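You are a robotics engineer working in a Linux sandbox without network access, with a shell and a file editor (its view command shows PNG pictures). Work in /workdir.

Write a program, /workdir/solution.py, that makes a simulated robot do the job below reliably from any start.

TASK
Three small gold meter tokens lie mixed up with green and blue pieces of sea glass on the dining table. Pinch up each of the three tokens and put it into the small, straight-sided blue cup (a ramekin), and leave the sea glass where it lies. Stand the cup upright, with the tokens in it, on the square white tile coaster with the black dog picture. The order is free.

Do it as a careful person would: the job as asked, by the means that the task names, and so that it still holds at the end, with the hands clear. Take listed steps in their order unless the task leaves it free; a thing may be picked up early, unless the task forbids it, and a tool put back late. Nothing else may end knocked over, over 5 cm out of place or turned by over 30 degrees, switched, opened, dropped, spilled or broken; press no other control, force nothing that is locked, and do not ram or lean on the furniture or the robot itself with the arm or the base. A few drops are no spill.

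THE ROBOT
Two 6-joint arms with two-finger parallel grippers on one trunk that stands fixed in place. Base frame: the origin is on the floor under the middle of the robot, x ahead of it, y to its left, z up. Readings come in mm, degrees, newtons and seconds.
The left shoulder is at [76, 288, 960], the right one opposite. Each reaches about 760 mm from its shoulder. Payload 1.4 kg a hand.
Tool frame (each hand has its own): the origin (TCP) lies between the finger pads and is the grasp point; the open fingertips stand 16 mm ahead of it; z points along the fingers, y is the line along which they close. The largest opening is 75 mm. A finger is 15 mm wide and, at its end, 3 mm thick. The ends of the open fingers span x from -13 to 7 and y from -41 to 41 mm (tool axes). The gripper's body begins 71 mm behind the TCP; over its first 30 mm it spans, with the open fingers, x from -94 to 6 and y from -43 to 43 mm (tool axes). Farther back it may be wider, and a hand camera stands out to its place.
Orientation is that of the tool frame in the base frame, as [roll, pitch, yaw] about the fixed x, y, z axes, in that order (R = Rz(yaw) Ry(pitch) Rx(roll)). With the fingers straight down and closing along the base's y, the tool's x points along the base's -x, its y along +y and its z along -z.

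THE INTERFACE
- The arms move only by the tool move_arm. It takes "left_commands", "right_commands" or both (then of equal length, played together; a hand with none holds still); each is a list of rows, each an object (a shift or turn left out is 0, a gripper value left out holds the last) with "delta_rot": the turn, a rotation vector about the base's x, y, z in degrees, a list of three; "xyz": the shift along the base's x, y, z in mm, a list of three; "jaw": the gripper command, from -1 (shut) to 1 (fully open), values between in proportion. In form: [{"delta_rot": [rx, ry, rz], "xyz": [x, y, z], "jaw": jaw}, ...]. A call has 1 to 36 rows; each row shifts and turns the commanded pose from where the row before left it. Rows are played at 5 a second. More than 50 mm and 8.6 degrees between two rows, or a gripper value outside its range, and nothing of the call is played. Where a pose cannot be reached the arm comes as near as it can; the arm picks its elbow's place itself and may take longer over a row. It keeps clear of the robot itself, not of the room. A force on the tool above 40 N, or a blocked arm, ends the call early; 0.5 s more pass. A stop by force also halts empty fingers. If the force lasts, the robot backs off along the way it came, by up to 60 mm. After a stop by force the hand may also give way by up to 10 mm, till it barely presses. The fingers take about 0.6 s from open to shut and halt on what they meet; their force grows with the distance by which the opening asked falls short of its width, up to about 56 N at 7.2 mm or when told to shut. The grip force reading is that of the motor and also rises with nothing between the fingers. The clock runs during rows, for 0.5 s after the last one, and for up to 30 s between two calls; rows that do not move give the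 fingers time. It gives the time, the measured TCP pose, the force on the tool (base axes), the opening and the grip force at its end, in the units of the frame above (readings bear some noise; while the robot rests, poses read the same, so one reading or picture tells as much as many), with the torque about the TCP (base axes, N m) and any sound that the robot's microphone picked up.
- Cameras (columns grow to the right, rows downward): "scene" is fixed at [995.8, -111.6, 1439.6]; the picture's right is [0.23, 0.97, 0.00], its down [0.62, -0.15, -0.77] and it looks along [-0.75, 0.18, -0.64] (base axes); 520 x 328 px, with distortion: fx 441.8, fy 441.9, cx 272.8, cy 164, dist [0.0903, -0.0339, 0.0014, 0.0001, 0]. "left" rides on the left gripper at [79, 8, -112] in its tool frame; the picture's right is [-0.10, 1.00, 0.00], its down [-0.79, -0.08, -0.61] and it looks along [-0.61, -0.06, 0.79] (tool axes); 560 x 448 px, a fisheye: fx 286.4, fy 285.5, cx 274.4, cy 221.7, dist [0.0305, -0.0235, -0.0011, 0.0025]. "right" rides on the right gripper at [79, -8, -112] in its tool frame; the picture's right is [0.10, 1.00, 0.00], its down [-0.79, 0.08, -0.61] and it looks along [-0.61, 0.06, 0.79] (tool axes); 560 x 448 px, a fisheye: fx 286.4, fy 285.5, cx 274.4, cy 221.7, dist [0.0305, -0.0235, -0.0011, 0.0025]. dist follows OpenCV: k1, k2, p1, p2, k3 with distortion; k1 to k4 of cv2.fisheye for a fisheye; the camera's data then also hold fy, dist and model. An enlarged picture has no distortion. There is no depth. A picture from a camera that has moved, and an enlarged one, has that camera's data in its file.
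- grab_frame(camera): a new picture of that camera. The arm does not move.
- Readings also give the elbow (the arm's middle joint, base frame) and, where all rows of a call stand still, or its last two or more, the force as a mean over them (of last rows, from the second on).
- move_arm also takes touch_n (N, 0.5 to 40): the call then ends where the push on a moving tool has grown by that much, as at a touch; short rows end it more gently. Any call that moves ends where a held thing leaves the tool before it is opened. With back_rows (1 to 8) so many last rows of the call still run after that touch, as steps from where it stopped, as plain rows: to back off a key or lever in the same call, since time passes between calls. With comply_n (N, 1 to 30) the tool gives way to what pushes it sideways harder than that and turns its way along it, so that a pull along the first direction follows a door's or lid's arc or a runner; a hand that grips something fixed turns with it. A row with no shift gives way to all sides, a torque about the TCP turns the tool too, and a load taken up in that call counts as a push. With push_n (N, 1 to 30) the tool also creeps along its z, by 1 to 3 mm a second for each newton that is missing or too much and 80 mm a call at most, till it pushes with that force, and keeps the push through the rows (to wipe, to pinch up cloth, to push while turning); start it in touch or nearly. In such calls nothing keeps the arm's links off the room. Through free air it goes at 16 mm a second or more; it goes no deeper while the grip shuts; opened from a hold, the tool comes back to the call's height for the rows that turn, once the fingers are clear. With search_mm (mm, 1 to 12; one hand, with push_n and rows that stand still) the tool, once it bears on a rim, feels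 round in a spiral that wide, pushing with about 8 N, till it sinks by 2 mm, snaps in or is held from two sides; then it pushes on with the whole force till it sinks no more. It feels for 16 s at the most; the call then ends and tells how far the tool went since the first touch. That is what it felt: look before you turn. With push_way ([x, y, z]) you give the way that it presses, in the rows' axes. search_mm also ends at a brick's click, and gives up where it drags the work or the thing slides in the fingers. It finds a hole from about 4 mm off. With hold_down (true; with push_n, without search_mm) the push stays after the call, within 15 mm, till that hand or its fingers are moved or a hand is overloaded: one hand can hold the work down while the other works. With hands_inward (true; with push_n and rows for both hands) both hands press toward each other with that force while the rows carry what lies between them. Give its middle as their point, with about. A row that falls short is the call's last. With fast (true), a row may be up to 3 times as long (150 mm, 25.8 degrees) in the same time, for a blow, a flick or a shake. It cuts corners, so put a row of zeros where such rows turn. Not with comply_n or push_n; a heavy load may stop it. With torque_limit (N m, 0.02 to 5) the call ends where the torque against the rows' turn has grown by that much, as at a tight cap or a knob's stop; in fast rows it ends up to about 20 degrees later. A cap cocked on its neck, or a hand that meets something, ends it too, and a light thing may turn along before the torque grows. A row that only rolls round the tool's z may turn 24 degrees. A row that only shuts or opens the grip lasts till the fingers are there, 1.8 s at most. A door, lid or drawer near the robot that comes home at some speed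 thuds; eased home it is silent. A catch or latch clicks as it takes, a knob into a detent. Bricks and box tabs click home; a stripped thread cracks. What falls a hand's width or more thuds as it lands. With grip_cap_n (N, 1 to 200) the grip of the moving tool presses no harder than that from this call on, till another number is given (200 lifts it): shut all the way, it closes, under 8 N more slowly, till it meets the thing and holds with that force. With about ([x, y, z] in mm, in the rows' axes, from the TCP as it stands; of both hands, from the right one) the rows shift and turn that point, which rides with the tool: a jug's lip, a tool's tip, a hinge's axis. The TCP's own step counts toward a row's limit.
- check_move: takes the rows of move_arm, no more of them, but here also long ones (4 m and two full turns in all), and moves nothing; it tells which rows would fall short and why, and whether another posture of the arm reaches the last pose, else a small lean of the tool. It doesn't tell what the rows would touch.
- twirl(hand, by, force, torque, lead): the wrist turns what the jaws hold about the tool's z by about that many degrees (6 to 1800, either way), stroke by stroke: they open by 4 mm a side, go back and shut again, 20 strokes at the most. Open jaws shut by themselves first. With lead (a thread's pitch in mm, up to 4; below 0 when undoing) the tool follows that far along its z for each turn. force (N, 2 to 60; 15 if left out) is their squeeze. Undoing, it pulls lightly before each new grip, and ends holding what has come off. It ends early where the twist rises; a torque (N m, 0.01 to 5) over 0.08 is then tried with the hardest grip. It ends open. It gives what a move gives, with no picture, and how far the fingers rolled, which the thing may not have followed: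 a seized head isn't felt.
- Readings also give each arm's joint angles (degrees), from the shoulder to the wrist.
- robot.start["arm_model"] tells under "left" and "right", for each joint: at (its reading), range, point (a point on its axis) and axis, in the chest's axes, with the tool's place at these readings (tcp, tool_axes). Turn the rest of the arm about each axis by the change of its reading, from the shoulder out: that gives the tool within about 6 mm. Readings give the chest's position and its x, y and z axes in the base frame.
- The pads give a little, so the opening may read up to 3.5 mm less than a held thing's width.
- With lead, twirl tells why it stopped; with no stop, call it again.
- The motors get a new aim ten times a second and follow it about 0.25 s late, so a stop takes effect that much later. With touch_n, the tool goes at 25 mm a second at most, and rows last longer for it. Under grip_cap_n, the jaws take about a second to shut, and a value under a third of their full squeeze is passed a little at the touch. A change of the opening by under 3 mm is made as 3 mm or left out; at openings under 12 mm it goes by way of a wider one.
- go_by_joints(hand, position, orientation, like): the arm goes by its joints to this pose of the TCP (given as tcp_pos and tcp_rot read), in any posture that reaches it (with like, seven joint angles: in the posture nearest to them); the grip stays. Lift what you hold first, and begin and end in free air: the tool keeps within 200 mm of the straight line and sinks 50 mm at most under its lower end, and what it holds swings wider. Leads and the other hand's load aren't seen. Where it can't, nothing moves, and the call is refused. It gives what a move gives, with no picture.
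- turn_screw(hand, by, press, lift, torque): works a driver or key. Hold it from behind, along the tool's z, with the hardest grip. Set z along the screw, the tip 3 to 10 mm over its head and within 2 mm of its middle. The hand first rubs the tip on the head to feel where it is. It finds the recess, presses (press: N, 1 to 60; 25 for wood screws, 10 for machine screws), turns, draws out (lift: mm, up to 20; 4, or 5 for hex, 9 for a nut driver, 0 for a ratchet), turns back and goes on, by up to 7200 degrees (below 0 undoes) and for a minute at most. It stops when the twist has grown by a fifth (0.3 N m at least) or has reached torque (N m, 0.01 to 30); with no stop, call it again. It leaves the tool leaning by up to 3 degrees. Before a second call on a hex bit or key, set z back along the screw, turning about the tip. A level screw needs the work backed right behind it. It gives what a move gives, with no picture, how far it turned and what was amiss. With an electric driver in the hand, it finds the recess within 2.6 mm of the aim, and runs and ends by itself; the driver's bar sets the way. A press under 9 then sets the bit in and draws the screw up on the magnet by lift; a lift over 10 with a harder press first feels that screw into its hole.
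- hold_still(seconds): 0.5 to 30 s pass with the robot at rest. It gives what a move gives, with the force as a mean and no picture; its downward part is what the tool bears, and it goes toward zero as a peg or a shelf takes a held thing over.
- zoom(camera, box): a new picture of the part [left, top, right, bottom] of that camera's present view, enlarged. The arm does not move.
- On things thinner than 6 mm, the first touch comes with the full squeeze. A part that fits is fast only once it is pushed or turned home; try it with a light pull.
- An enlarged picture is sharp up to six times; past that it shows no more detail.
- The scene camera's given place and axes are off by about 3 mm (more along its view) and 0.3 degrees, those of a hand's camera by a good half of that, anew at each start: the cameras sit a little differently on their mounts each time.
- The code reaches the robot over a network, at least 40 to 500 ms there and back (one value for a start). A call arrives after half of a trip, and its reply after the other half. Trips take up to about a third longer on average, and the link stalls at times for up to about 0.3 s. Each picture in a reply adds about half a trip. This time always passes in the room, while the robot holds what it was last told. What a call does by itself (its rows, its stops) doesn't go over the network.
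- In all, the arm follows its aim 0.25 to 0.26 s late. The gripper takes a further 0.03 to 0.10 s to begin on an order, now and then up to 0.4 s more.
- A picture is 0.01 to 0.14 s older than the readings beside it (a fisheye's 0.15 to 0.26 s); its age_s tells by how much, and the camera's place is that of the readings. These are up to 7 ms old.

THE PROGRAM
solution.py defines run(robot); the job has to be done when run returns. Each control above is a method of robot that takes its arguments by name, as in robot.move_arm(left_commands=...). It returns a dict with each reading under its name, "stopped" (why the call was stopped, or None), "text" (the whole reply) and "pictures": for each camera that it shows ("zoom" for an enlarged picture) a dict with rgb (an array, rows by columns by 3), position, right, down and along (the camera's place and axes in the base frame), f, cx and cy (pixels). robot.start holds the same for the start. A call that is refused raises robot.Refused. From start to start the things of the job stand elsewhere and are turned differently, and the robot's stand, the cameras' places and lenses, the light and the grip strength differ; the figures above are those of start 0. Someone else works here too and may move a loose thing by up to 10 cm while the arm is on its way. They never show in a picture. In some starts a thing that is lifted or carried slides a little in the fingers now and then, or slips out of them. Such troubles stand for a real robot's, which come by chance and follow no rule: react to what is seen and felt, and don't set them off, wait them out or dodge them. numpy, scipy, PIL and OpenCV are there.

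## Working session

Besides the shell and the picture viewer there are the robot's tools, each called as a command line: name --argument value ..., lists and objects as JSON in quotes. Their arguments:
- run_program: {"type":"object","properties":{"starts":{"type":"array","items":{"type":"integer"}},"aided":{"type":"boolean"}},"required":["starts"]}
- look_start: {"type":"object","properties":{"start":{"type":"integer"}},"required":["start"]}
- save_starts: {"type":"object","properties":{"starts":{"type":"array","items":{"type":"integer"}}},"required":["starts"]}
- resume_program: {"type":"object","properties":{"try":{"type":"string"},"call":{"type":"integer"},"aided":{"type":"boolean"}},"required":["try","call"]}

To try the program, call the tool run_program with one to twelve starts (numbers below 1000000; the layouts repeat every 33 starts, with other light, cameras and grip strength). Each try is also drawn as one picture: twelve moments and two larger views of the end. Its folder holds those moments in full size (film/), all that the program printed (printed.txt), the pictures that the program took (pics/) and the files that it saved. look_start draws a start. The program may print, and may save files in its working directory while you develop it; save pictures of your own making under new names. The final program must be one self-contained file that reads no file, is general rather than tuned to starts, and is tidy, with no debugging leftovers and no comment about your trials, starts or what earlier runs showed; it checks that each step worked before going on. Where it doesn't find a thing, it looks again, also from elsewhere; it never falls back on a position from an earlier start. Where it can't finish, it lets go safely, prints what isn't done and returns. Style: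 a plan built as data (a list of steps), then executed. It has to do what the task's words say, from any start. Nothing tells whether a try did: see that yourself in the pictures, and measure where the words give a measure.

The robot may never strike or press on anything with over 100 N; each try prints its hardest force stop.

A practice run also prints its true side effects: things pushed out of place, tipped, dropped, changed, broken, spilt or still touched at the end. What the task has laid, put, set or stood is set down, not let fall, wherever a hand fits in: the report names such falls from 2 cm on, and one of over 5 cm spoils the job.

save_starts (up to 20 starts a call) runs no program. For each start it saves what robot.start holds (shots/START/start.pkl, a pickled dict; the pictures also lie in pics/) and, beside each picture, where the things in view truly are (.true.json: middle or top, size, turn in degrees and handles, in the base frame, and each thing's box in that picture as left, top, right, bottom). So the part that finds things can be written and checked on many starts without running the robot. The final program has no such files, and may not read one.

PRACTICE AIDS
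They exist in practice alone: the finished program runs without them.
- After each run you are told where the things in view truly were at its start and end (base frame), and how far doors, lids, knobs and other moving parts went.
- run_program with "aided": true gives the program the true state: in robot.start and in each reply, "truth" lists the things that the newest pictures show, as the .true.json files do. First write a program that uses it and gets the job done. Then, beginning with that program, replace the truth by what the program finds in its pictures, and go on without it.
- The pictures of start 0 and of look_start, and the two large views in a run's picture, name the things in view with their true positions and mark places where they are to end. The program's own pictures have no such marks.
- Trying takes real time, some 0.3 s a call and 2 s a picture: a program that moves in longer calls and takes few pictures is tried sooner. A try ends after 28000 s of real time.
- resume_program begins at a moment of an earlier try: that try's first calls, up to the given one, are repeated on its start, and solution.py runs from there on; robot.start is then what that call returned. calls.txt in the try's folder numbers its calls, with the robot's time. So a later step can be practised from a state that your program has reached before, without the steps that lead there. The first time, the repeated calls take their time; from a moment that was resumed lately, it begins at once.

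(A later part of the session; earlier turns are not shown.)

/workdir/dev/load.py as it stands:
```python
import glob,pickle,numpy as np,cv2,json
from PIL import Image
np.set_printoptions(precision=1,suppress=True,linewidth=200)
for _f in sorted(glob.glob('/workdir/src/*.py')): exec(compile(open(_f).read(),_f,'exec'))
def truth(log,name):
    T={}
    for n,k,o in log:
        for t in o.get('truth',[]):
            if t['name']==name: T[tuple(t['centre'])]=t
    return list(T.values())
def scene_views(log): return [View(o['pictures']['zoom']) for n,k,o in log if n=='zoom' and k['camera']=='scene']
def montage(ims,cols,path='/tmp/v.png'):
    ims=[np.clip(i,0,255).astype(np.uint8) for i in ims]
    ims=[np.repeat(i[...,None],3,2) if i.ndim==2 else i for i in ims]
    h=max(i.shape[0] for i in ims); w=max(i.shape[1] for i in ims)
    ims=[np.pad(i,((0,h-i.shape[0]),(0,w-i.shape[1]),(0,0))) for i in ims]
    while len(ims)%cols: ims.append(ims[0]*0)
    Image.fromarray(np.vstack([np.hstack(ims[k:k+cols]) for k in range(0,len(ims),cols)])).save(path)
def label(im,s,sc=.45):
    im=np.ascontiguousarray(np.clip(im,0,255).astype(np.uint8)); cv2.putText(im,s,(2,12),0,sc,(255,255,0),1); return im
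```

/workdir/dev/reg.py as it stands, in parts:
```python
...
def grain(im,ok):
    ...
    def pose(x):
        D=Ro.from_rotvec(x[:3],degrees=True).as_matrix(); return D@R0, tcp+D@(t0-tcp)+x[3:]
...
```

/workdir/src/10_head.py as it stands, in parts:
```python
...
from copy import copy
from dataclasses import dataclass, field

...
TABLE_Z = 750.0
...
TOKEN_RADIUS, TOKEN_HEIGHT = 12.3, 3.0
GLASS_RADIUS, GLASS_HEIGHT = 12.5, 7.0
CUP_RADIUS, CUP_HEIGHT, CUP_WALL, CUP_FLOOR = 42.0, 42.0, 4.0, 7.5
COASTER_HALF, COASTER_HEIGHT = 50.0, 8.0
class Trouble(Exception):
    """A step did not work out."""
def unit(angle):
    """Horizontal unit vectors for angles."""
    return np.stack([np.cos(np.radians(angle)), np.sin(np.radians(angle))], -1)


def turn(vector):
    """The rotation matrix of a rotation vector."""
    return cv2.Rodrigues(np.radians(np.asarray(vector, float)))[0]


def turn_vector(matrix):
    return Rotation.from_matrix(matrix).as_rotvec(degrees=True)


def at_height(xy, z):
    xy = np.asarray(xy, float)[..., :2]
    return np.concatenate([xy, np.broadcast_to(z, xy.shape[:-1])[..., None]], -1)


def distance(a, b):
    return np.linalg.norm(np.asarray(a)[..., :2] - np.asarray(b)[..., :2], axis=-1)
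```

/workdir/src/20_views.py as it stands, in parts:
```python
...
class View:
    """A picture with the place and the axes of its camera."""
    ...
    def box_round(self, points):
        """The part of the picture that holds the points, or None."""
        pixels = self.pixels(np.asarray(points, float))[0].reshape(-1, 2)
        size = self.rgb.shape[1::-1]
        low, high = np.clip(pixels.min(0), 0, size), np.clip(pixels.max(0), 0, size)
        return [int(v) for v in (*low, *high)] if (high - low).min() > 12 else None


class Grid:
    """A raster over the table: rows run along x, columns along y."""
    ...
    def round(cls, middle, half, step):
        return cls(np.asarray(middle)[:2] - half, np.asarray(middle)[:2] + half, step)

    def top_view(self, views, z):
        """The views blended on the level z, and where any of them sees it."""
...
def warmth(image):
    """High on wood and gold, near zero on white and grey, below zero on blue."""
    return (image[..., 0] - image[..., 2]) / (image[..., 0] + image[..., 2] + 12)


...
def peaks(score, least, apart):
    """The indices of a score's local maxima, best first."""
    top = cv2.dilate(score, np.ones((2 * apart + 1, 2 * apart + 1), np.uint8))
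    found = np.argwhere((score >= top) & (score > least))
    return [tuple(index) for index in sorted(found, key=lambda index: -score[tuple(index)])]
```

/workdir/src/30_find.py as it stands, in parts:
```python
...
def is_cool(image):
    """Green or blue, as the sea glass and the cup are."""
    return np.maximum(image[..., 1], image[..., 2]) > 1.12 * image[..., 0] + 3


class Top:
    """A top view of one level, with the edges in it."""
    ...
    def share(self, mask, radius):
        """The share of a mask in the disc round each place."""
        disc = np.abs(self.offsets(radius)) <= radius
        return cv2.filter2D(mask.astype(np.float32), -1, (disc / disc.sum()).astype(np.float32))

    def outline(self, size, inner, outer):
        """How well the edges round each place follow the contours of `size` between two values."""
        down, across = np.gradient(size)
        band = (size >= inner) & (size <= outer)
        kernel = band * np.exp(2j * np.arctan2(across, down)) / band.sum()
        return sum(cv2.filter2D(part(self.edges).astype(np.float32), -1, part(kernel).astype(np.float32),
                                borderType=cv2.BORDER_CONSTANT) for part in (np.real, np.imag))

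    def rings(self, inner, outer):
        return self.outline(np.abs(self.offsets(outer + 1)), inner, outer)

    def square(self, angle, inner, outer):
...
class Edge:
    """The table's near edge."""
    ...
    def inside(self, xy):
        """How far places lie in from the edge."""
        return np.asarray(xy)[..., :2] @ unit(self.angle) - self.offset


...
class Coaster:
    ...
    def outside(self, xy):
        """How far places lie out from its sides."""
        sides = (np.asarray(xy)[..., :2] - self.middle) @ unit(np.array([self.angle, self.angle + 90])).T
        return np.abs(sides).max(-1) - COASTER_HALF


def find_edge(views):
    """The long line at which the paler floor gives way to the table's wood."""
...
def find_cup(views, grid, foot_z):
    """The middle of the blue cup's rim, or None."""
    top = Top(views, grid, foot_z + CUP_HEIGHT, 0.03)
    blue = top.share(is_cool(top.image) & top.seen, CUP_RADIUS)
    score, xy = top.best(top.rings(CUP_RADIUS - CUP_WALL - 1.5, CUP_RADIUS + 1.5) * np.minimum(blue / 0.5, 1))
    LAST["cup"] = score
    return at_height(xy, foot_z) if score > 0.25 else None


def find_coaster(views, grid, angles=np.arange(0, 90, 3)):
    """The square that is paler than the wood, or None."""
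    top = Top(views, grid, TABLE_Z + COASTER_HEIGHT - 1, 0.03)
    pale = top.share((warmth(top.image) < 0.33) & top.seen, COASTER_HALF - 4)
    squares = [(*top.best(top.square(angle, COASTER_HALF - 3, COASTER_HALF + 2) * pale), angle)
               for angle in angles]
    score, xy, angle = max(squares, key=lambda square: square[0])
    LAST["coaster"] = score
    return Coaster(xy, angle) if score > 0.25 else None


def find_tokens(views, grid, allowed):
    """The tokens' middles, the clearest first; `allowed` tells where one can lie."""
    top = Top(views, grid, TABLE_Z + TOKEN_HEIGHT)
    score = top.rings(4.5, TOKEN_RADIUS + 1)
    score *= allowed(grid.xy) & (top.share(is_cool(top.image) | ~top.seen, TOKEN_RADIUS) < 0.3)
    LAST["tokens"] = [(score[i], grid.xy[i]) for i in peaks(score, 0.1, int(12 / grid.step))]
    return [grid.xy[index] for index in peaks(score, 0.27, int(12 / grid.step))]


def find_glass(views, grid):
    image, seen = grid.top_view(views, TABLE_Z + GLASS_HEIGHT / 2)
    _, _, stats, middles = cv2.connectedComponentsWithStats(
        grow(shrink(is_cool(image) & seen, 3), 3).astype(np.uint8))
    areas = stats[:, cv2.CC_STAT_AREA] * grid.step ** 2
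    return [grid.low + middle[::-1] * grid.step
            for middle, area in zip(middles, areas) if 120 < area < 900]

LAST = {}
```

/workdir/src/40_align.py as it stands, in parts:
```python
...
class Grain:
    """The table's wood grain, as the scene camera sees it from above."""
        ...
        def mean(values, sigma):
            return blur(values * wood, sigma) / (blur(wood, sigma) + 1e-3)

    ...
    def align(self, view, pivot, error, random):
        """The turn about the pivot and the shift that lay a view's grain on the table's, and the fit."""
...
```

```bash
cd /workdir; python - <<'EOF'
s=open('src/30_find.py').read()
s=s.replace('''    def outline(self, size, inner, outer):
        """How well the edges round each place follow the contours of `size` between two values."""
        down, across = np.gradient(size)
        band = (size >= inner) & (size <= outer)
''','''    def outline(self, size, inner, outer, sector=True):
        """How well the edges round each place follow the contours of `size` between two values."""
        down, across = np.gradient(size)
        band = (size >= inner) & (size <= outer) & sector
''')
s=s.replace('''    def rings(self, inner, outer):
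        return self.outline(np.abs(self.offsets(outer + 1)), inner, outer)
''','''    def rings(self, inner, outer, towards=0, spread=180):
        offsets = self.offsets(outer + 1)
        sector = np.abs(np.angle(offsets * np.exp(-1j * np.radians(towards)), deg=True)) <= spread
        return self.outline(np.abs(offsets), inner, outer, sector)
''')
a=s.index('def find_tokens'); b=s.index('def find_glass')
s=s[:a]+'''def find_tokens(views, grid, foot_z, allowed):
    """The places of the tokens on a level, the clearest first: discs full of rings on all sides."""
    top = Top(views, grid, foot_z + TOKEN_HEIGHT)
    sides = np.sort([top.rings(4.5, TOKEN_RADIUS + 1, angle, 60) for angle in range(0, 360, 60)], 0)
    score = sides[:3].mean(0) * top.share(np.abs(top.edges), TOKEN_RADIUS)
    score *= allowed & (top.share(is_cool(top.image) | ~top.seen, TOKEN_RADIUS) < 0.3)
    return [at_height(grid.xy[index], foot_z) for index in peaks(score, 0.12, int(14 / grid.step))]


'''+s[b:]
s=s.replace('    LAST["cup"] = score\n','').replace('    LAST["coaster"] = score\n','').replace('\nLAST = {}\n','')
open('src/30_find.py','w').write(s)
EOF
cat > src/50_arm.py <<'EOF'


# ------------------------------------------------------------------ the arms

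TIP = np.array([2.0, 0.0, 16.5])    # the point between the fingertips, in tool axes
PARKED = {"left": (230, 400, 985), "right": (230, -400, 985)}


def tool_axes(yaw, lean):
    """The tool's axes when the fingers lean from straight down toward `yaw` and close level."""
    angles = np.stack(np.broadcast_arrays(yaw, 180 - np.asarray(lean)), -1)
    return Rotation.from_euler("ZY", angles, degrees=True).as_matrix()


def hand_points(opening):
    """Points on the outline of the fingers and of the camera, from the tip, in tool axes."""
    points = [(x, y, z) for x in (62, 96) for y in (-24, 0, 24) for z in (-128, -96)]
    for z in np.linspace(-55, TIP[2], 19):
        back = np.interp(z, [-55, -31, -17, 0, 16.5], [-94, -60, -38, -22, -8])
        thickness = np.interp(z, [-55, -22, -10, 16.5], [22, 10, 6, 3])
        points += [(x, side * (opening / 2 + y), z)
                   for x in np.linspace(back, 5, 5) for y in (0, thickness) for side in (-1, 1)]
    return np.array(points) - TIP


class Joints:
    """An arm's geometry, to tell which poses suit it."""

    def __init__(self, start, side):
        model = start["arm_model"][side]
        chest, origin = np.array(start["chest axes"]), np.array(start["chest position"])
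        real = np.linalg.norm(model["axis"], axis=1) > 0.5
        self.angles, self.limits = np.array(model["at"])[real], np.array(model["range"])[real]
        self.points = np.array(model["point"])[real] @ chest + origin
        self.axes = np.array(model["axis"])[real] @ chest
        self.tool = (np.array(model["tool_axes"]) @ chest).T
        self.tip = np.array(model["tcp"]) @ chest + origin + self.tool @ TIP

    def forward(self, angles):
        """For rows of joint angles: the tip, the tool's axes, and the joints' points and axes."""
        rotation, shift = Rotation.identity(len(angles)), np.zeros((len(angles), 3))
        points, axes = [], []
        for point, axis, change in zip(self.points, self.axes, (angles - self.angles).T):
            points.append(rotation.apply(point) + shift)
            axes.append(rotation.apply(axis))
            rotation = rotation * Rotation.from_rotvec(np.outer(change, axis), degrees=True)
            shift = points[-1] - rotation.apply(point)
        return (rotation.apply(self.tip) + shift, rotation.as_matrix() @ self.tool,
                np.stack(points, 1), np.stack(axes, 1))

    def strain(self, tips, tools):
        """For each pose a cost: it rises toward the joints' limits and a straight elbow."""
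        angles = np.tile(self.angles, (len(tools), 1))
        for _ in range(16):
            tip, tool, points, axes = self.forward(angles)
            miss = np.hstack([tips - tip, 200 * np.radians(turn_vector(tools @ tool.transpose(0, 2, 1)))])
            slope = np.concatenate([np.cross(axes, tip[:, None] - points), 200 * axes], -1)
            change = np.degrees(np.linalg.solve(slope @ slope.transpose(0, 2, 1) + 25 * np.eye(6),
                                                slope @ miss[..., None])[..., 0])
            angles += change / np.maximum(np.abs(change).max(1, keepdims=True) / 20, 1)
        spare = np.minimum(angles - self.limits[:, 0], self.limits[:, 1] - angles).min(1)
        upper, lower = points[:, 2] - points[:, 1], points[:, 3] - points[:, 2]
        bend = np.degrees(np.arctan2((np.cross(upper, lower) * axes[:, 2]).sum(1), (upper * lower).sum(1)))
        cost = np.maximum(60 - bend, 0) ** 2 / 60 + np.maximum(25 - spare, 0) ** 2 / 40
        return np.where((np.abs(miss).max(1) < 1) & (spare > 8) & (bend > 30), cost, np.inf)


class Arm:
    """Moves one hand. Its poses are true ones: the readings with their error taken off."""

    def __init__(self, robot, side):
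        self.robot, self.side = robot, side
        self.joints = Joints(robot.start, side)
        self.error = np.zeros(6)    # the turn about the TCP and the shift from reading to truth
        self.read(robot.start)
        self.aim = (self.read_place, self.read_axes)

    def read(self, reply):
        self.read_place = np.array(reply[f"{self.side}_tcp_pos"])
        self.read_axes = Rotation.from_euler("xyz", reply[f"{self.side}_tcp_rot"], degrees=True).as_matrix()
        self.opening = reply[f"{self.side}_width"]

    @property
    def axes(self):
        return turn(self.error[:3]) @ self.read_axes

    @property
    def tip(self):
        return self.read_place + self.error[3:] + self.axes @ TIP

    def play(self, rows, **options):
        reply = self.robot.move_arm(**{f"{self.side}_commands": rows}, **options)
        self.read(reply)
        if reply["stopped"] or any("out of reach" in name for name in reply):
            self.aim = (self.read_place, self.read_axes)
        if reply["stopped"]:
            raise Trouble(f"the {self.side} arm was stopped: {reply['stopped']}")

    def send(self, place, axes, pace):
        """Takes the commanded pose straight to a new one, by at most `pace` a row, and rests."""
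        shift, rotation = place - self.aim[0], turn_vector(axes @ self.aim[1].T)
        count = int(max(np.linalg.norm(shift) / pace, np.linalg.norm(rotation) / 7)) + 1
        self.aim = (place, axes)
        rows = [{"xyz": (shift / count).tolist(), "delta_rot": (rotation / count).tolist()}] * count + [{}]
        for first in range(0, len(rows), 36):
            self.play(rows[first:first + 36])

    def travel(self, tip, axes, pace=40):
        """Commands a pose; friction leaves the hand some millimetres from it."""
        self.send(tip - axes @ TIP - self.error[3:], turn(self.error[:3]).T @ axes, pace)

    def correct(self, tip, axes, pace=10):
        """Moves the commanded pose on by what is still missing to a pose."""
        missing = (tip - axes @ TIP) - (self.tip - self.axes @ TIP)
        rotation = turn(self.error[:3]).T @ axes @ self.read_axes.T
        self.send(self.aim[0] + missing, rotation @ self.aim[1], pace)

    def settle(self, tip, axes, across=2.0, height=4.0, pace=10):
        """Corrects till the hand is at a pose."""
        for _ in range(6):
            tilt = np.linalg.norm(turn_vector(axes @ self.axes.T))
            if distance(tip, self.tip) < across and abs(tip[2] - self.tip[2]) < height and tilt < 1.5:
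                return
            self.correct(tip, axes, pace)
        if distance(tip, self.tip) > 3 * across or abs(tip[2] - self.tip[2]) > 3 * height:
            raise Trouble(f"the {self.side} hand does not get to its place")

    def rise(self, z):
        self.settle(at_height(self.tip, z), self.axes, across=6)

    def touch_down(self, tip, axes):
        """Lowers the hand over a place till it bears on what is at about that height."""
        self.correct(at_height(tip, tip[2] + 2), axes, 5)
        for _ in range(8):
            before = self.tip[2]
            self.correct(at_height(tip, before - 4), axes, 4)
            if before - self.tip[2] < 1.2 and self.tip[2] < tip[2] + 6:
                return
            if self.tip[2] < tip[2] - 14:
                break
        raise Trouble(f"the {self.side} hand finds no rest where it should")

    def open_to(self, opening):
        self.play([{"jaw": opening / 37.5 - 1}, {}])

    def shut(self, force):
        self.play([{"jaw": -1}, {}, {}], grip_cap_n=force)

    def park(self):
        self.travel(np.array(PARKED[self.side], float), tool_axes(0, 10))
EOF
cat > dev/t7.py <<'EOF'
exec(open('/workdir/dev/load.py').read())
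import time
st=pickle.load(open('shots/0/start.pkl','rb'))
for side,sg in(('left',1),('right',-1)):
  J=Joints(st,side)
  Y,L=[a.ravel() for a in np.meshgrid(np.arange(-85,86,10),np.arange(5,41,5))]
  for p in ([400,0,750],[560,-30*sg,750],[560,-30*sg,810]):
    t0=time.time(); c=J.strain(np.array(p,float),tool_axes(Y,L)); print(side,p,round(time.time()-t0,2))
    if side=='left' or p[0]==400: print('\n'.join(' '.join('%2.0f'%x if x<99 else ' .' for x in r) for r in c.reshape(8,-1)[1::2]))
EOF
python dev/t7.py
```

```text
left [400, 0, 750] 0.02
 0  0  0  0  0  0  0  0  0  0  0  0  0  0  0  4  .  .
 0  0  0  0  0  0  0  0  0  0  0  0  0  0  1  7  .  .
 0  0  0  0  0  0  0  0  0  0  0  0  0  0  4  .  .  .
 0  0  0  0  0  0  0  0  0  0  0  0  0  1  .  .  .  .
left [560, -30, 750] 0.02
 .  .  .  .  .  .  .  .  .  .  .  .  .  .  .  .  .  .
 .  .  .  .  .  .  .  .  .  .  .  .  .  .  .  .  .  .
 .  .  . 15 11 10 11 13  .  .  .  .  .  .  .  .  .  .
 .  6  2  0  0  0  0  0  1  4 13  .  .  .  .  .  .  .
left [560, -30, 810] 0.02
 .  .  .  .  .  .  .  .  .  .  .  .  .  .  .  .  .  .
 .  .  .  .  .  .  .  .  .  .  .  .  .  .  .  .  .  .
 .  .  .  .  .  .  .  .  .  .  .  .  .  .  .  .  .  .
 . 10  3  1  0  0  0  1  3  7  .  .  .  .  .  .  .  .
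right [400, 0, 750] 0.02
 .  .  4  0  0  0  0  0  0  0  0  0  0  0  0  0  0  0
 .  .  7  1  0  0  0  0  0  0  0  0  0  0  0  0  0  0
 .  .  .  4  0  0  0  0  0  0  0  0  0  0  0  0  0  0
 .  .  .  .  1  0  0  0  0  0  0  0  0  0  0  0  0  0
right [560, 30, 750] 0.02
right [560, 30, 810] 0.02
```

```bash
cd /workdir; cat > src/60_plan.py <<'EOF'


# ------------------------------------------------------------------ planning

HOVER = 60.0              # the tip's height over a thing's foot on the way to it
TOKEN_OPENING, RELEASE_OPENING, CUP_OPENING = 40.0, 31.0, 36.0
CUP_GRIP_DEPTH = 22.0
CUP_CARRY = 30.0          # the cup's height over the table while it is carried
CENTRED = 9.0             # how far the cup may stand from the coaster's middle
YAWS, LEANS = (angles.ravel() for angles in np.meshgrid(np.arange(-85, 86, 10), np.arange(5, 41, 5)))
TOOLS = tool_axes(YAWS, LEANS)
SIGHT = np.outer(np.linspace(0.1, 0.6, 11), np.array([79, 0, -112]) - TIP)


@dataclass
class Table:
    """What lies where. A thing's place is the middle of its foot."""
    edge: Edge
    coaster: Coaster = None
    cup: np.ndarray = None
    tokens: list = field(default_factory=list)
    glass: list = field(default_factory=list)

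    @property
    def goal(self):
        return at_height(self.coaster.middle, TABLE_Z + COASTER_HEIGHT)

    def foot_z(self, xy):
        on_coaster = self.coaster is not None and self.coaster.outside(xy) < 0
        return TABLE_Z + COASTER_HEIGHT * on_coaster


@dataclass
class Way:
    """One of the tool's orientations at a place, with its cost."""
    cost: float
    index: int
    tip: np.ndarray

    @property
    def axes(self):
        return TOOLS[self.index]


@dataclass
class Step:
    action: str
    side: str
    place: np.ndarray = None


def turned(points):
    """Points in tool axes, as they stand from the tip in each of the orientations."""
    return points @ TOOLS.transpose(0, 2, 1)


def room(points, place, radius, height):
    """How far the points stay from a round thing when they come down beside it."""
    return np.where(points[..., 2] < place[2] + height + 6, distance(points, place) - radius, np.inf).min(-1)


def tight(gap, least):
    """The cost of a narrow gap."""
    return np.where(gap < least, np.inf, np.maximum(12 - gap, 0) ** 2 / 6)


def reach_cost(arm, tips, foot_z):
    askew = np.abs(YAWS - np.degrees(np.arctan2(*(tips - arm.joints.points[0]).T[1::-1])))
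    strain = np.maximum(arm.joints.strain(tips, TOOLS), arm.joints.strain(at_height(tips, foot_z + HOVER), TOOLS))
    return strain + askew / 25


def finger_middle(depth):
    """For each orientation: where the fingers' middle is from the tip, at a rim that far above it."""
    points = turned(hand_points(0))
    ahead = (points[..., :2] * unit(YAWS)[:, None]).sum(-1)
    low = points[..., 2] < depth + 2
    middle = (np.where(low, ahead, -np.inf).max(1) + np.where(low, ahead, np.inf).min(1)) / 2
    return at_height(middle[:, None] * unit(YAWS), 0)


def pinch_costs(arm, token, table):
    """The cost of each orientation for pinching a token."""
    points = token + turned(hand_points(TOKEN_OPENING))
    cost = reach_cost(arm, token, token[2]) + np.abs(LEANS - 10) / 4
    cost += tight(room(points, table.cup, CUP_RADIUS + 1, CUP_HEIGHT), 4)
    cost += tight(room(token + turned(SIGHT), table.cup, CUP_RADIUS + 1, CUP_HEIGHT), 0) / 2
    for piece in table.glass:
        cost += tight(room(points, piece, GLASS_RADIUS, GLASS_HEIGHT), -4)
    for other in table.tokens:
        if distance(other, token) > TOKEN_RADIUS:
            cost += tight(room(points, other, TOKEN_RADIUS, TOKEN_HEIGHT), -8)
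    low = points[..., 2] < TABLE_Z + COASTER_HEIGHT + 4
    cost += tight(np.where(low, table.coaster.outside(points), np.inf).min(1), 0)
    ends = token + turned(np.outer([-0.5, 0.5], [0, TOKEN_OPENING, 0]))
    return cost + tight(table.edge.inside(ends).min(1) + 4, -6)


def release_costs(arm, cup, stack):
    """The cost of each orientation for laying a token on those in the cup, and the tip's places."""
    height = CUP_FLOOR + TOKEN_HEIGHT * stack + 4
    tips = cup + [0, 0, height] - finger_middle(CUP_HEIGHT - height)
    points = tips[:, None] + turned(hand_points(RELEASE_OPENING))
    within = (points[..., 2] < cup[2] + CUP_HEIGHT + 2) & (distance(points, cup) < 2 * CUP_RADIUS)
    gap = CUP_RADIUS - CUP_WALL - np.where(within, distance(points, cup), 0).max(1)
    return reach_cost(arm, tips, cup[2]) + tight(gap, 3), tips


def change_costs(most_lean):
    """The cost of going from one orientation to another while holding a thing."""
    lean = np.abs(LEANS[:, None] - LEANS)
    return np.where(lean > most_lean, np.inf, lean / 4 + np.abs(YAWS[:, None] - YAWS) / 40)


def cheapest(costs, tips):
    index = costs.argmin()
    return Way(costs[index], index, np.broadcast_to(tips, (len(costs), 3))[index])


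def token_way(arm, token, table):
    """The best pinch of a token from which the arm also gets it into the cup."""
    onward = (change_costs(15) + release_costs(arm, table.cup, 0)[0]).min(1)
    return cheapest(pinch_costs(arm, token, table) + onward, token)


def wall_costs(arm, cup, wall):
    """The cost of each orientation for holding the cup's left (1) or right (-1) wall, and the tip's places."""
    across = at_height(wall * (CUP_RADIUS - CUP_WALL / 2) * unit(YAWS + 90), CUP_HEIGHT - CUP_GRIP_DEPTH)
    tips = cup + across - finger_middle(CUP_GRIP_DEPTH)
    return reach_cost(arm, tips, cup[2]) + np.abs(LEANS - 15) / 4, tips


def cup_way(arm, cup, spot):
    """The best grip on the cup's wall with which the arm also gets it to a spot, and which wall."""
    ways = []
    for wall in (1, -1):
        costs, tips = wall_costs(arm, cup, wall)
        ways.append((cheapest(costs + (change_costs(0) + wall_costs(arm, spot, wall)[0]).min(1), tips), wall))
    return min(ways, key=lambda way: way[0].cost)


def cup_steps(arms, cup, spot):
    """The steps that take the cup to a spot with one hand; none if neither can."""
    costs = {side: cup_way(arm, cup, spot)[0].cost for side, arm in arms.items()}
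    side = min(costs, key=costs.get)
    return [Step("grip_cup", side, spot), Step("stand_cup", side, spot)] if costs[side] < np.inf else []


def free_spots(table):
    """Places in the middle of the table at which the cup can stand for a while, the nearest first."""
    spots = at_height(Grid((340, -210), (600, 211), 35).xy.reshape(-1, 2), TABLE_Z)
    free = (table.edge.inside(spots) > CUP_RADIUS + 15) & (table.coaster.outside(spots) > CUP_RADIUS + 15)
    for thing in table.tokens + table.glass:
        free &= distance(spots, thing) > CUP_RADIUS + GLASS_RADIUS + 15
    return sorted(spots[free], key=lambda spot: distance(spot, table.cup))


def next_token(arms, table, last_side):
    """The steps for the token that is easiest to get into the cup; none if no hand can."""
    ways = [(token_way(arm, token, table).cost + 3 * (side != last_side), side, token)
            for token in table.tokens for side, arm in arms.items()]
    cost, side, token = min(ways, key=lambda way: way[0])
    return [Step("pinch_token", side, token), Step("lay_token_in_cup", side)] if cost < np.inf else []


def make_plan(arms, table):
    """The steps that are left: the tokens into the cup, then the cup on the coaster."""
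    plan = []
    while table.tokens:
        steps = next_token(arms, table, plan[-1].side if plan else None)
        for spot in [] if steps else [table.goal] + free_spots(table):
            moved = replace(table, cup=spot)
            if (then := next_token(arms, moved, None)) and (first := cup_steps(arms, table.cup, spot)):
                plan, steps, table = plan + first, then, moved
                break
        if not steps:
            break
        plan += steps
        table = replace(table, tokens=[token for token in table.tokens if token is not steps[0].place])
    if distance(table.cup, table.goal) <= CENTRED:
        return plan
    steps = cup_steps(arms, table.cup, table.goal)
    for spot in [] if steps else free_spots(table):
        if (then := cup_steps(arms, spot, table.goal)) and (first := cup_steps(arms, table.cup, spot)):
            return plan + first + then
    return plan + steps
EOF
sed -i 's/from dataclasses import dataclass, field/from dataclasses import dataclass, field, replace/' src/10_head.py
python - <<'EOF'
s=open('/workdir/src/30_find.py').read()
s=s.replace("return [grid.low + middle[::-1] * grid.step\n","return [at_height(grid.low + middle[::-1] * grid.step, TABLE_Z)\n")
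open('/workdir/src/30_find.py','w').write(s)
EOF
cat > dev/t8.py <<'EOF'
exec(open('/workdir/dev/load.py').read())
import time
class R: pass
for s in range(33):
    r=R(); r.start=pickle.load(open(f'shots/{s}/start.pkl','rb')); T={}
    for f in glob.glob(f'shots/{s}/pics/*.true.json'):
        j=json.load(open(f)); j=j if isinstance(j,list) else j['things']
        for t in j: T[tuple(t['centre'])]=t
    g=lambda n:[at_height(t['centre'],750.) for t in T.values() if t['name']==n]
    co=[t for t in T.values() if t['name']=='tile coaster'][0]
    if s==23: e=Edge(45,194)
    else:
        v=View(r.start['pictures']['scene']); e=find_edge([v]); e=Edge(0,min((303,353,403,453),key=lambda x:abs(x-e.offset)))
    tb=Table(e,Coaster(np.array(co['centre'][:2],float),co['yaw']),g('ramekin')[0],g('meter token'),g('sea glass'))
    arms={h:Arm(r,h) for h in('left','right')}; t0=time.time()
    plan=make_plan(arms,tb); out=[]
    for st in plan:
        if st.action=='pinch_token':
            w=token_way(arms[st.side],st.place,tb); out.append('%s:y%d,l%d,c%.0f'%(st.side[0],YAWS[w.index],LEANS[w.index],w.cost)); tb.tokens=[t for t in tb.tokens if t is not st.place]
        if st.action=='grip_cup':
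            w,wall=cup_way(arms[st.side],tb.cup,st.place); out.append('CUP%s:y%d,l%d,w%d,c%.0f'%(st.side[0],YAWS[w.index],LEANS[w.index],wall,w.cost)); tb.cup=st.place
    print(s,' '.join(out),'%.1f'%(time.time()-t0))
EOF
python dev/t8.py
```

```text
0 l:y-45,l20,c4 l:y-15,l20,c5 l:y-5,l20,c6 CUPr:y35,l15,w1,c0 2.2
1 r:y25,l10,c2 l:y-45,l10,c4 l:y-15,l20,c5 CUPr:y35,l15,w1,c1 2.1
2 r:y35,l20,c6 r:y5,l20,c7 r:y-25,l20,c8 CUPr:y25,l15,w-1,c1 2.2
3 r:y35,l10,c4 l:y-25,l15,c5 l:y-25,l20,c10 CUPr:y15,l15,w-1,c2 2.2
4 r:y25,l10,c3 r:y5,l10,c4 l:y-25,l20,c5 CUPr:y25,l15,w-1,c0 2.2
5 r:y25,l10,c4 r:y5,l10,c6 l:y-25,l10,c4 CUPr:y15,l15,w-1,c1 2.2
6 r:y25,l10,c3 r:y15,l10,c3 l:y-15,l25,c8 CUPr:y25,l15,w-1,c1 2.1
7 r:y25,l15,c4 r:y35,l15,c4 l:y-35,l25,c7 CUPr:y15,l15,w-1,c1 2.2
8 l:y-35,l15,c4 l:y-25,l10,c4 r:y5,l20,c5 CUPr:y15,l15,w-1,c1 2.1
9 r:y45,l10,c2 r:y55,l10,c2 l:y-25,l10,c7 CUPr:y35,l15,w1,c1 2.2
10 r:y45,l15,c4 r:y35,l20,c4 r:y35,l20,c5 CUPr:y15,l15,w-1,c1 2.2
11 l:y-25,l30,c8 l:y-15,l20,c8 l:y-75,l35,c14 CUPr:y15,l40,w-1,c22 2.0
12 r:y35,l10,c4 r:y45,l35,c11 l:y-85,l30,c11 CUPr:y15,l15,w-1,c1 2.1
13 r:y35,l10,c4 r:y15,l15,c5 r:y35,l20,c5 CUPr:y5,l15,w-1,c1 2.0
14 r:y35,l25,c8 l:y-65,l15,c10 l:y-15,l15,c8 CUPr:y5,l25,w-1,c7 2.1
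15 l:y-35,l15,c8 l:y-25,l15,c8 l:y-5,l15,c9 CUPr:y25,l40,w-1,c13 2.1
16 l:y-35,l20,c6 l:y-25,l20,c7 l:y-85,l35,c15 CUPr:y15,l25,w-1,c7 2.1
17 r:y15,l10,c6 r:y25,l25,c8 l:y-55,l35,c14 CUPr:y5,l20,w-1,c4 2.0
18 r:y25,l10,c3 r:y35,l25,c6 l:y-25,l10,c5 CUPr:y35,l15,w1,c1 2.1
19 r:y25,l25,c7 l:y-25,l20,c8 l:y-15,l30,c8 CUPr:y15,l20,w-1,c4 2.1
20 r:y35,l20,c5 l:y-25,l20,c8 r:y45,l30,c12 CUPr:y35,l15,w1,c1 2.1
21 l:y-25,l30,c8 l:y-5,l15,c10 l:y-5,l25,c11 CUPr:y15,l25,w-1,c6 2.1
22 r:y15,l30,c9 r:y5,l20,c9 l:y-55,l35,c15 CUPr:y5,l20,w-1,c6 2.1
23 l:y-45,l20,c4 l:y-45,l20,c5 r:y35,l35,c11 CUPr:y25,l15,w-1,c1 2.2
24 r:y35,l10,c4 r:y35,l20,c5 l:y-25,l35,c11 CUPr:y5,l15,w-1,c2 2.2
25 r:y45,l15,c4 r:y15,l15,c5 l:y-35,l15,c4 CUPr:y35,l15,w1,c1 2.1
26 r:y35,l15,c3 r:y35,l20,c4 l:y-35,l15,c4 CUPr:y25,l15,w-1,c1 2.1
27 r:y45,l15,c4 l:y-35,l10,c7 l:y-35,l20,c7 CUPr:y5,l15,w-1,c1 2.1
28 r:y35,l15,c3 r:y15,l20,c5 l:y-25,l30,c8 CUPr:y35,l15,w1,c1 2.1
29 r:y45,l30,c8 r:y15,l20,c9 l:y-15,l15,c9 CUPr:y5,l20,w-1,c6 2.2
30 l:y-25,l15,c12 l:y-15,l25,c12 l:y5,l35,c15 CUPr:y15,l40,w-1,c14 2.2
31 r:y15,l10,c2 r:y75,l10,c4 r:y15,l10,c3 CUPr:y35,l15,w1,c1 2.2
32 r:y35,l20,c4 r:y35,l10,c4 r:y45,l20,c6 CUPr:y5,l15,w-1,c1 2.1
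```

```bash
cd /workdir; cat > src/70_job.py <<'EOF'


# ----------------------------------------------------------------- the steps

TOKEN_GRIP, CUP_GRIP = 25, 45      # newtons
TOKEN_HELD, CUP_HELD = (19, 28), (0.8, 14)    # the openings at which they are held
SEARCH_SPOTS = [(x, y) for x in (400, 500) for y in (0, 130, -130, 260, -260)]
ATTEMPTS = 12


def nearest(places, place, within):
    return min((other for other in places if distance(other, place) < within),
               key=lambda other: distance(other, place), default=None)


def merged(known, seen):
    """The places seen now, and those known before that are other ones."""
    return seen + [place for place in known if nearest(seen, place, 22) is None]


@dataclass
class Load:
    """What a hand holds, and how it was taken."""
    arm: Arm
    way: Way
    held: tuple
    release: float
    wall: int = 0


class Job:
    def __init__(self, robot):
        self.robot = robot
        self.arms = {side: Arm(robot, side) for side in PARKED}
        self.busy = set(self.arms)    # the arms that are not parked
        self.random = np.random.default_rng(0)
        self.table = self.grain = self.load = None
        self.no_tokens = []           # places at which a close look showed no token
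        self.in_cup = 0

    # Looking

    def survey(self):
        """Finds everything anew: with the scene camera, then with the hands' for what is missing."""
        self.park()
        scene = View(self.robot.grab_frame(camera="scene")["pictures"]["scene"])
        boxes = [scene.box_round([(x, y + width, TABLE_Z) for x in (270, 680) for width in (0, 220)])
                 for y in range(-440, 300, 220)]
        views = [View(self.robot.zoom(camera="scene", box=box)["pictures"]["zoom"]) for box in boxes if box]
        self.table = Table(find_edge(views))
        self.grain = Grain(views, self.table.edge)
        self.note(views, WORK_AREA)
        self.table.tokens = [token for token in self.table.tokens
                             if nearest(self.no_tokens, token, 8) is None][:TOKEN_COUNT]
        spots = list(SEARCH_SPOTS)
        if self.table.cup is not None:
            behind = self.table.cup[:2] - scene.place[:2]
            spots.insert(0, self.table.cup[:2] + 50 * behind / np.linalg.norm(behind))
        for spot in spots:
            if self.missing():
                self.search(at_height(spot, TABLE_Z))
        if self.table.cup is None or self.table.coaster is None:
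            raise Trouble(f"{self.missing()} is not to be seen")

    def missing(self):
        if self.table.cup is None:
            return "the cup"
        if self.table.coaster is None:
            return "the coaster"
        return "a token" if self.in_cup + len(self.table.tokens) < TOKEN_COUNT else None

    def search(self, spot):
        ways = {arm: cheapest(reach_cost(arm, spot, TABLE_Z + 30) + np.abs(LEANS - 10) / 4, spot)
                for arm in self.arms.values()}
        arm = min(ways, key=lambda arm: ways[arm].cost)
        if ways[arm].cost < np.inf:
            self.hover(arm, ways[arm], TABLE_Z + 30)
            self.note([self.look(arm)], Grid.round(spot, 190, 1.0))

    def note(self, views, grid):
        """Enters what the views show of a part of the table, and gives the tokens among it."""
        table = self.table
        table.coaster = find_coaster(views, grid) or table.coaster
        cup = find_cup(views, grid, TABLE_Z)
        if cup is not None and table.foot_z(cup) > TABLE_Z:
            cup = find_cup(views, grid, table.foot_z(cup))
        table.cup = table.cup if cup is None else cup
        free = table.edge.inside(grid.xy) > -10
        if cup is not None:
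            free &= distance(grid.xy, cup) > CUP_RADIUS
        tokens = [at_height(token, table.foot_z(token)) for token in find_tokens(views, grid, TABLE_Z, free)]
        table.tokens = merged(table.tokens, tokens)
        table.glass = merged(table.glass, [piece for piece in find_glass(views, grid)
                                           if table.edge.inside(piece) > -10])
        return tokens

    def look(self, arm):
        """A picture from a hand with its true pose, which also renews the arm's error."""
        view = View(self.robot.grab_frame(camera=arm.side)["pictures"][arm.side])
        fits, guess = [], arm.error
        for _ in range(8):
            fits.append(self.grain.align(view, arm.read_place, guess, self.random))
            if fits[-1][1] > 0.2:
                break
            guess = self.random.normal(0, 0.6 * Grain.USUAL_ERROR)
        error, fit = max(fits, key=lambda result: result[1])
        if fit < 0.12:
            raise Trouble(f"the {arm.side} hand's picture does not match the table")
        arm.error = error
        return view.moved(error, arm.read_place)

    # Moving

    def park(self, but=None):
        for side in sorted(self.busy - {but}):
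            self.arms[side].park()
            self.busy.remove(side)

    def hover(self, arm, way, foot_z):
        """Takes a hand over a place, clear of everything on the table."""
        if way.cost == np.inf:
            raise Trouble(f"the {arm.side} hand has no way to its work")
        self.park(but=arm.side)
        tip = at_height(way.tip, foot_z + HOVER)
        if arm.side not in self.busy:
            self.busy.add(arm.side)
            arm.travel(tip + [0, 0, 15], way.axes)
        else:
            arm.carry(tip, way.axes, 20 if self.load else 40)

    def check_load(self, name):
        low, high = self.load.held
        if not low < self.load.arm.opening < high:
            raise Trouble(f"the {name} is not in the fingers")

    def let_go(self):
        """Puts back what is held, and lifts the hands clear."""
        load, self.load = self.load, None
        if load and load.held[0] < load.arm.opening < load.held[1]:
            arm, home = load.arm, load.way.tip
            height = TABLE_Z + HOVER
            arm.rise(height)
            arm.carry(at_height(home, height), load.way.axes, 20)
            arm.settle(home + [0, 0, 12], load.way.axes)
            arm.touch_down(home, load.way.axes)
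        if load:
            load.arm.open_to(load.release)
        for side in self.busy:
            if self.arms[side].tip[2] < TABLE_Z + HOVER:
                self.arms[side].rise(TABLE_Z + HOVER + 10)

    # The steps of a plan

    def pinch_token(self, arm, token):
        for _ in range(4):
            way = token_way(arm, token, self.table)
            self.hover(arm, way, TABLE_Z)
            seen = nearest(self.note([self.look(arm)], Grid.round(token, 170, 1.0)), token, 30)
            if seen is None:
                self.no_tokens.append(token)
                raise Trouble("the token is not where it was")
            token = seen
            if distance(token, way.tip) < 30 and pinch_costs(arm, token, self.table)[way.index] < way.cost + 8:
                break
        else:
            raise Trouble("there is no room to pinch the token")
        arm.open_to(TOKEN_OPENING)
        arm.settle(token + [0, 0, HOVER], way.axes, across=3, height=20)
        arm.settle(token + [0, 0, 22], way.axes)
        grid = Grid.round(token, 30, 0.5)
        seen = nearest(find_tokens([self.look(arm)], grid, token[2], True), token, 12)
        if seen is None:
            raise Trouble("the token is no longer under the hand")
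        arm.settle(seen + [0, 0, 14], way.axes, across=1.5)
        arm.touch_down(seen, way.axes)
        self.load = Load(arm, replace(way, tip=arm.tip), TOKEN_HELD, TOKEN_OPENING)
        arm.shut(TOKEN_GRIP)
        self.check_load("token")
        arm.rise(TABLE_Z + HOVER)
        self.check_load("token")
        self.table.tokens = [other for other in self.table.tokens if distance(other, token) > TOKEN_RADIUS]

    def cup_below(self, arm, choose):
        """Takes a hand over the cup, wherever that stands now. `choose` gives costs and places for it."""
        for _ in range(4):
            way = cheapest(*choose(self.table.cup))
            self.hover(arm, way, self.table.cup[2])
            cup = find_cup([self.look(arm)], Grid.round(self.table.cup, 170, 1.0), self.table.cup[2])
            if cup is None or self.table.foot_z(cup) != cup[2]:
                raise Trouble("the cup is not where it was")
            moved, self.table.cup = distance(cup, self.table.cup), cup
            if moved < 8:
                return replace(way, tip=choose(cup)[1][way.index])
        raise Trouble("the hand does not get over the cup")

    def lay_token_in_cup(self, arm, _):
        def choose(cup):
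            costs, tips = release_costs(arm, cup, min(self.in_cup, TOKEN_COUNT - 1))
            return costs + change_costs(15)[self.load.way.index], tips

        way = self.cup_below(arm, choose)
        cup = self.table.cup
        arm.settle(at_height(way.tip, cup[2] + HOVER), way.axes, height=12)
        self.check_load("token")
        arm.settle(way.tip + [0, 0, 14], way.axes)
        arm.settle(way.tip, way.axes, across=3, height=3, pace=5)
        self.check_load("token")
        arm.open_to(RELEASE_OPENING)
        self.load = None
        arm.rise(cup[2] + HOVER + 5)
        if not holds_gold(self.look(arm), cup):
            raise Trouble("no token is to be seen in the cup")
        self.in_cup += 1

    def grip_cup(self, arm, spot):
        wall = cup_way(arm, self.table.cup, spot)[1]
        onward = (change_costs(0) + wall_costs(arm, spot, wall)[0]).min(1)

        def choose(cup):
            costs, tips = wall_costs(arm, cup, wall)
            return costs + onward, tips

        way = self.cup_below(arm, choose)
        arm.open_to(CUP_OPENING)
        arm.settle(at_height(way.tip, self.table.cup[2] + HOVER), way.axes, height=12)
        arm.settle(way.tip + [0, 0, 10], way.axes)
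        arm.settle(way.tip, way.axes, height=2.5, pace=5)
        self.load = Load(arm, replace(way, tip=arm.tip), CUP_HELD, CUP_OPENING, wall)
        arm.shut(CUP_GRIP)
        self.check_load("cup")
        self.grip_height = self.load.way.tip[2] - self.table.cup[2]
        arm.settle(at_height(arm.tip, TABLE_Z + CUP_CARRY + self.grip_height), way.axes, across=6)
        self.check_load("cup")

    def stand_cup(self, arm, spot):
        on_coaster = spot[2] > TABLE_Z
        for _ in range(4):
            costs, tips = wall_costs(arm, spot, self.load.wall)
            way = cheapest(costs + change_costs(0)[self.load.way.index], tips)
            self.hover(arm, way, TABLE_Z + CUP_CARRY + self.grip_height - HOVER)
            self.check_load("cup")
            view = self.look(arm)
            if not on_coaster:
                break
            coaster = find_coaster([view], Grid.round(spot, 190, 1.0))
            if coaster is None:
                raise Trouble("the coaster is not where it was")
            self.table.coaster = coaster
            moved, spot = distance(spot, coaster.middle), self.table.goal
            if moved < 15:
                break
        else:
            raise Trouble("the hand does not get over the coaster")
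        cup = find_cup([view], Grid.round(arm.tip, 110, 1.0), arm.tip[2] - self.grip_height)
        if cup is None:
            raise Trouble("the cup is not to be seen in the hand")
        tip = spot + way.axes @ arm.axes.T @ (arm.tip - cup)
        arm.settle(tip + [0, 0, 14], way.axes)
        arm.touch_down(tip, way.axes)
        arm.open_to(CUP_OPENING)
        self.load = None
        arm.rise(spot[2] + HOVER + 5)
        self.table.cup = spot


def run(robot):
    job = Job(robot)
    for _ in range(ATTEMPTS):
        try:
            job.let_go()
            job.survey()
            plan = make_plan(job.arms, job.table)
            if not plan:
                break
            for step in plan:
                getattr(job, step.action)(job.arms[step.side], step.place)
        except (Trouble, robot.Refused) as trouble:
            print(f"Looking again: {trouble}.")
    job.let_go()
    job.park()
EOF
python - <<'EOF'
s=open('/workdir/src/50_arm.py').read()
s=s.replace('''    def settle(self''','''    def carry(self, tip, axes, pace):
        """Goes across to a pose, and not lower than it."""
        self.correct(tip, axes, pace)

    def settle(self''')
open('/workdir/src/50_arm.py','w').write(s)
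s=open('/workdir/src/30_find.py').read()
s+='''

def holds_gold(view, cup):
    """Whether gold shows on the floor of the cup."""
    grid = Grid.round(cup, CUP_RADIUS, 1.0)
    image, seen = grid.top_view([view], cup[2] + CUP_FLOOR + TOKEN_HEIGHT)
    return (seen & (distance(grid.xy, cup) < CUP_RADIUS - 2 * CUP_WALL) & (warmth(image) > 0.15)).sum() > 60
'''
open('/workdir/src/30_find.py','w').write(s)
EOF
cat > dev/tail.py <<'EOF'


# ---- development wrapper
import pickle as _pk, traceback as _tb, sys as _sys
class _Log:
    def __init__(s,robot):
        s.r=robot; s.log=[('start',{},robot.start)]; s.start=robot.start; s.Refused=robot.Refused
    def __getattr__(s,n):
        f=getattr(s.r,n)
        def g(**k):
            out=f(**k); s.log.append((n,k,out)); return out
        return g
_N=[]; _R=[None]; _VIEWS=[]
def _f(x):
    if isinstance(x,np.ndarray): return str(np.round(x,1).tolist()) if x.size<7 else 'y%.0f l%.1f r%.1f'%(np.degrees(np.arctan2(-x[0,1],x[1,1])),np.degrees(np.arctan2(-x[2,0],-x[2,2])),np.degrees(np.arcsin(x[2,1])))
    if isinstance(x,(list,tuple)): return '('+' '.join(_f(y) for y in x)+')'
    if isinstance(x,Coaster): return 'co'+_f(x.middle)+'@%d'%x.angle
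    if isinstance(x,Arm): return x.side
    if isinstance(x,(float,np.floating)): return '%.2f'%x
    return str(x) if isinstance(x,(str,int,bool,np.bool_,type(None))) else '.'
def _n(*a): _N.append('%d '%(len(_R[0].log)-1)+' '.join(_f(x) for x in a))
def _wrap(owner,name,pre=None,post=None):
    f=getattr(owner,name) if owner else globals()[name]
    def g(*a,**k):
        if pre: pre(*a,**k)
        out=f(*a,**k)
        if post: post(out,*a,**k)
        return out
    setattr(owner,name,g) if owner else globals().__setitem__(name,g)
for _x in ('pinch_token','lay_token_in_cup','grip_cup','stand_cup','survey','let_go','search'):
    _wrap(Job,_x,pre=lambda s,*a,_x=_x:_n('==',_x,*a))
for _x in ('settle','touch_down','travel','carry'):
    if hasattr(Arm,_x): _wrap(Arm,_x,pre=lambda s,*a,_x=_x,**k:_n(' >',_x,*a[:2]))
def _read(o,s,r):
    _n('    tip',s.tip,s.axes,'lag',s.read_place-getattr(s,'aim',[s.read_place])[0],'F',np.round(r[s.side+'_wrist_force']),'w',s.opening,r[s.side+'_finger_force'],r['stopped'] or '',*[k for k in r if 'reach' in k or 'sound' in k or 'heard' in k])
_wrap(Arm,'read',post=_read)
_wrap(Grain,'align',post=lambda o,*a:_n('  align',o[0],o[1]))
_wrap(Job,'look',post=lambda o,s,arm:_VIEWS.append((len(_R[0].log)-1,o.place,o.axes,arm.tip,arm.axes)))
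for _x in ('find_cup','find_coaster','find_tokens','holds_gold'):
    _wrap(None,_x,post=lambda o,*a,_x=_x,**k:_n('  ',_x,o))
_wrap(Trouble,'__init__',pre=lambda s,*a:_n('!!!!',*a))
_run=run
def run(robot):
    _R[0]=_Log(robot)
    try: _run(_R[0])
    except Exception: _N.append(_tb.format_exc()); print(_tb.format_exc()[-600:])
    finally:
        open('notes.txt','w').write('\n'.join(_N)+'\n'); _pk.dump(_R[0].log,open('log.pkl','wb')); _pk.dump(_VIEWS,open('views.pkl','wb'))
EOF
cat > dev/build.sh <<'EOF'
cd /workdir
if [ "$1" = final ]; then cat src/*.py > solution.py; else cat src/*.py dev/tail.py > solution.py; fi
python -c "import solution" && wc -l solution.py
EOF
sh dev/build.sh
```

```text
1029 solution.py
```

run_program --starts '[0]'

```text
start 0: the program ran to its end; ended at 149 s after 102 calls; force stops 0; side effects: none; picture: runs/006_start0/film.png
truly, at the start (base frame, mm): meter token middle [362.0, 0.0, 751.0], turned -75.0 degrees; ramekin middle [447.0, -27.0, 771.0], turned 63.0 degrees; meter token middle [402.0, 43.0, 751.0], turned 176.0 degrees; meter token middle [562.0, 199.0, 751.0], turned -146.0 degrees; tile coaster middle [399.0, -183.0, 754.0], turned -111.0 degrees; sea glass middle [399.0, 160.0, 754.0], turned 180.0 degrees; sea glass middle [571.0, -30.0, 754.0], turned 180.0 degrees; sea glass middle [541.0, 110.0, 754.0], turned 180.0 degrees
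truly, at the end (base frame, mm): meter token middle [395.0, -181.0, 771.0], turned -116.0 degrees; ramekin middle [396.0, -181.0, 779.0], turned 54.0 degrees; meter token middle [394.0, -183.0, 765.0], turned 163.0 degrees; meter token middle [393.0, -183.0, 768.0], turned 170.0 degrees; tile coaster middle [399.0, -183.0, 754.0], turned -111.0 degrees; sea glass middle [399.0, 160.0, 754.0], turned 180.0 degrees
truly, parts that move: back charger bay slides from 0 (shut) to 0 (open) mm: -0 at the start, -0 to -0 on the way, -0 at the end; front charger bay slides from 0 (shut) to 0 (open) mm: -0 at the start, -0 to -0 on the way, -0 at the end; remote control battery flap turns from 0 (shut) to 125 (open) degrees: -0 at the start, -0 to -0 on the way, -0 at the end; lighter switch slides from 0 (shut) to 10 (open) mm: 0 at the start, 0 to 0 on the way, 0 at the end; remote control channel up button slides from 0 (shut) to 2 (open) mm: -0 at the start, -0 to -0 on the way, -0 at the end
```

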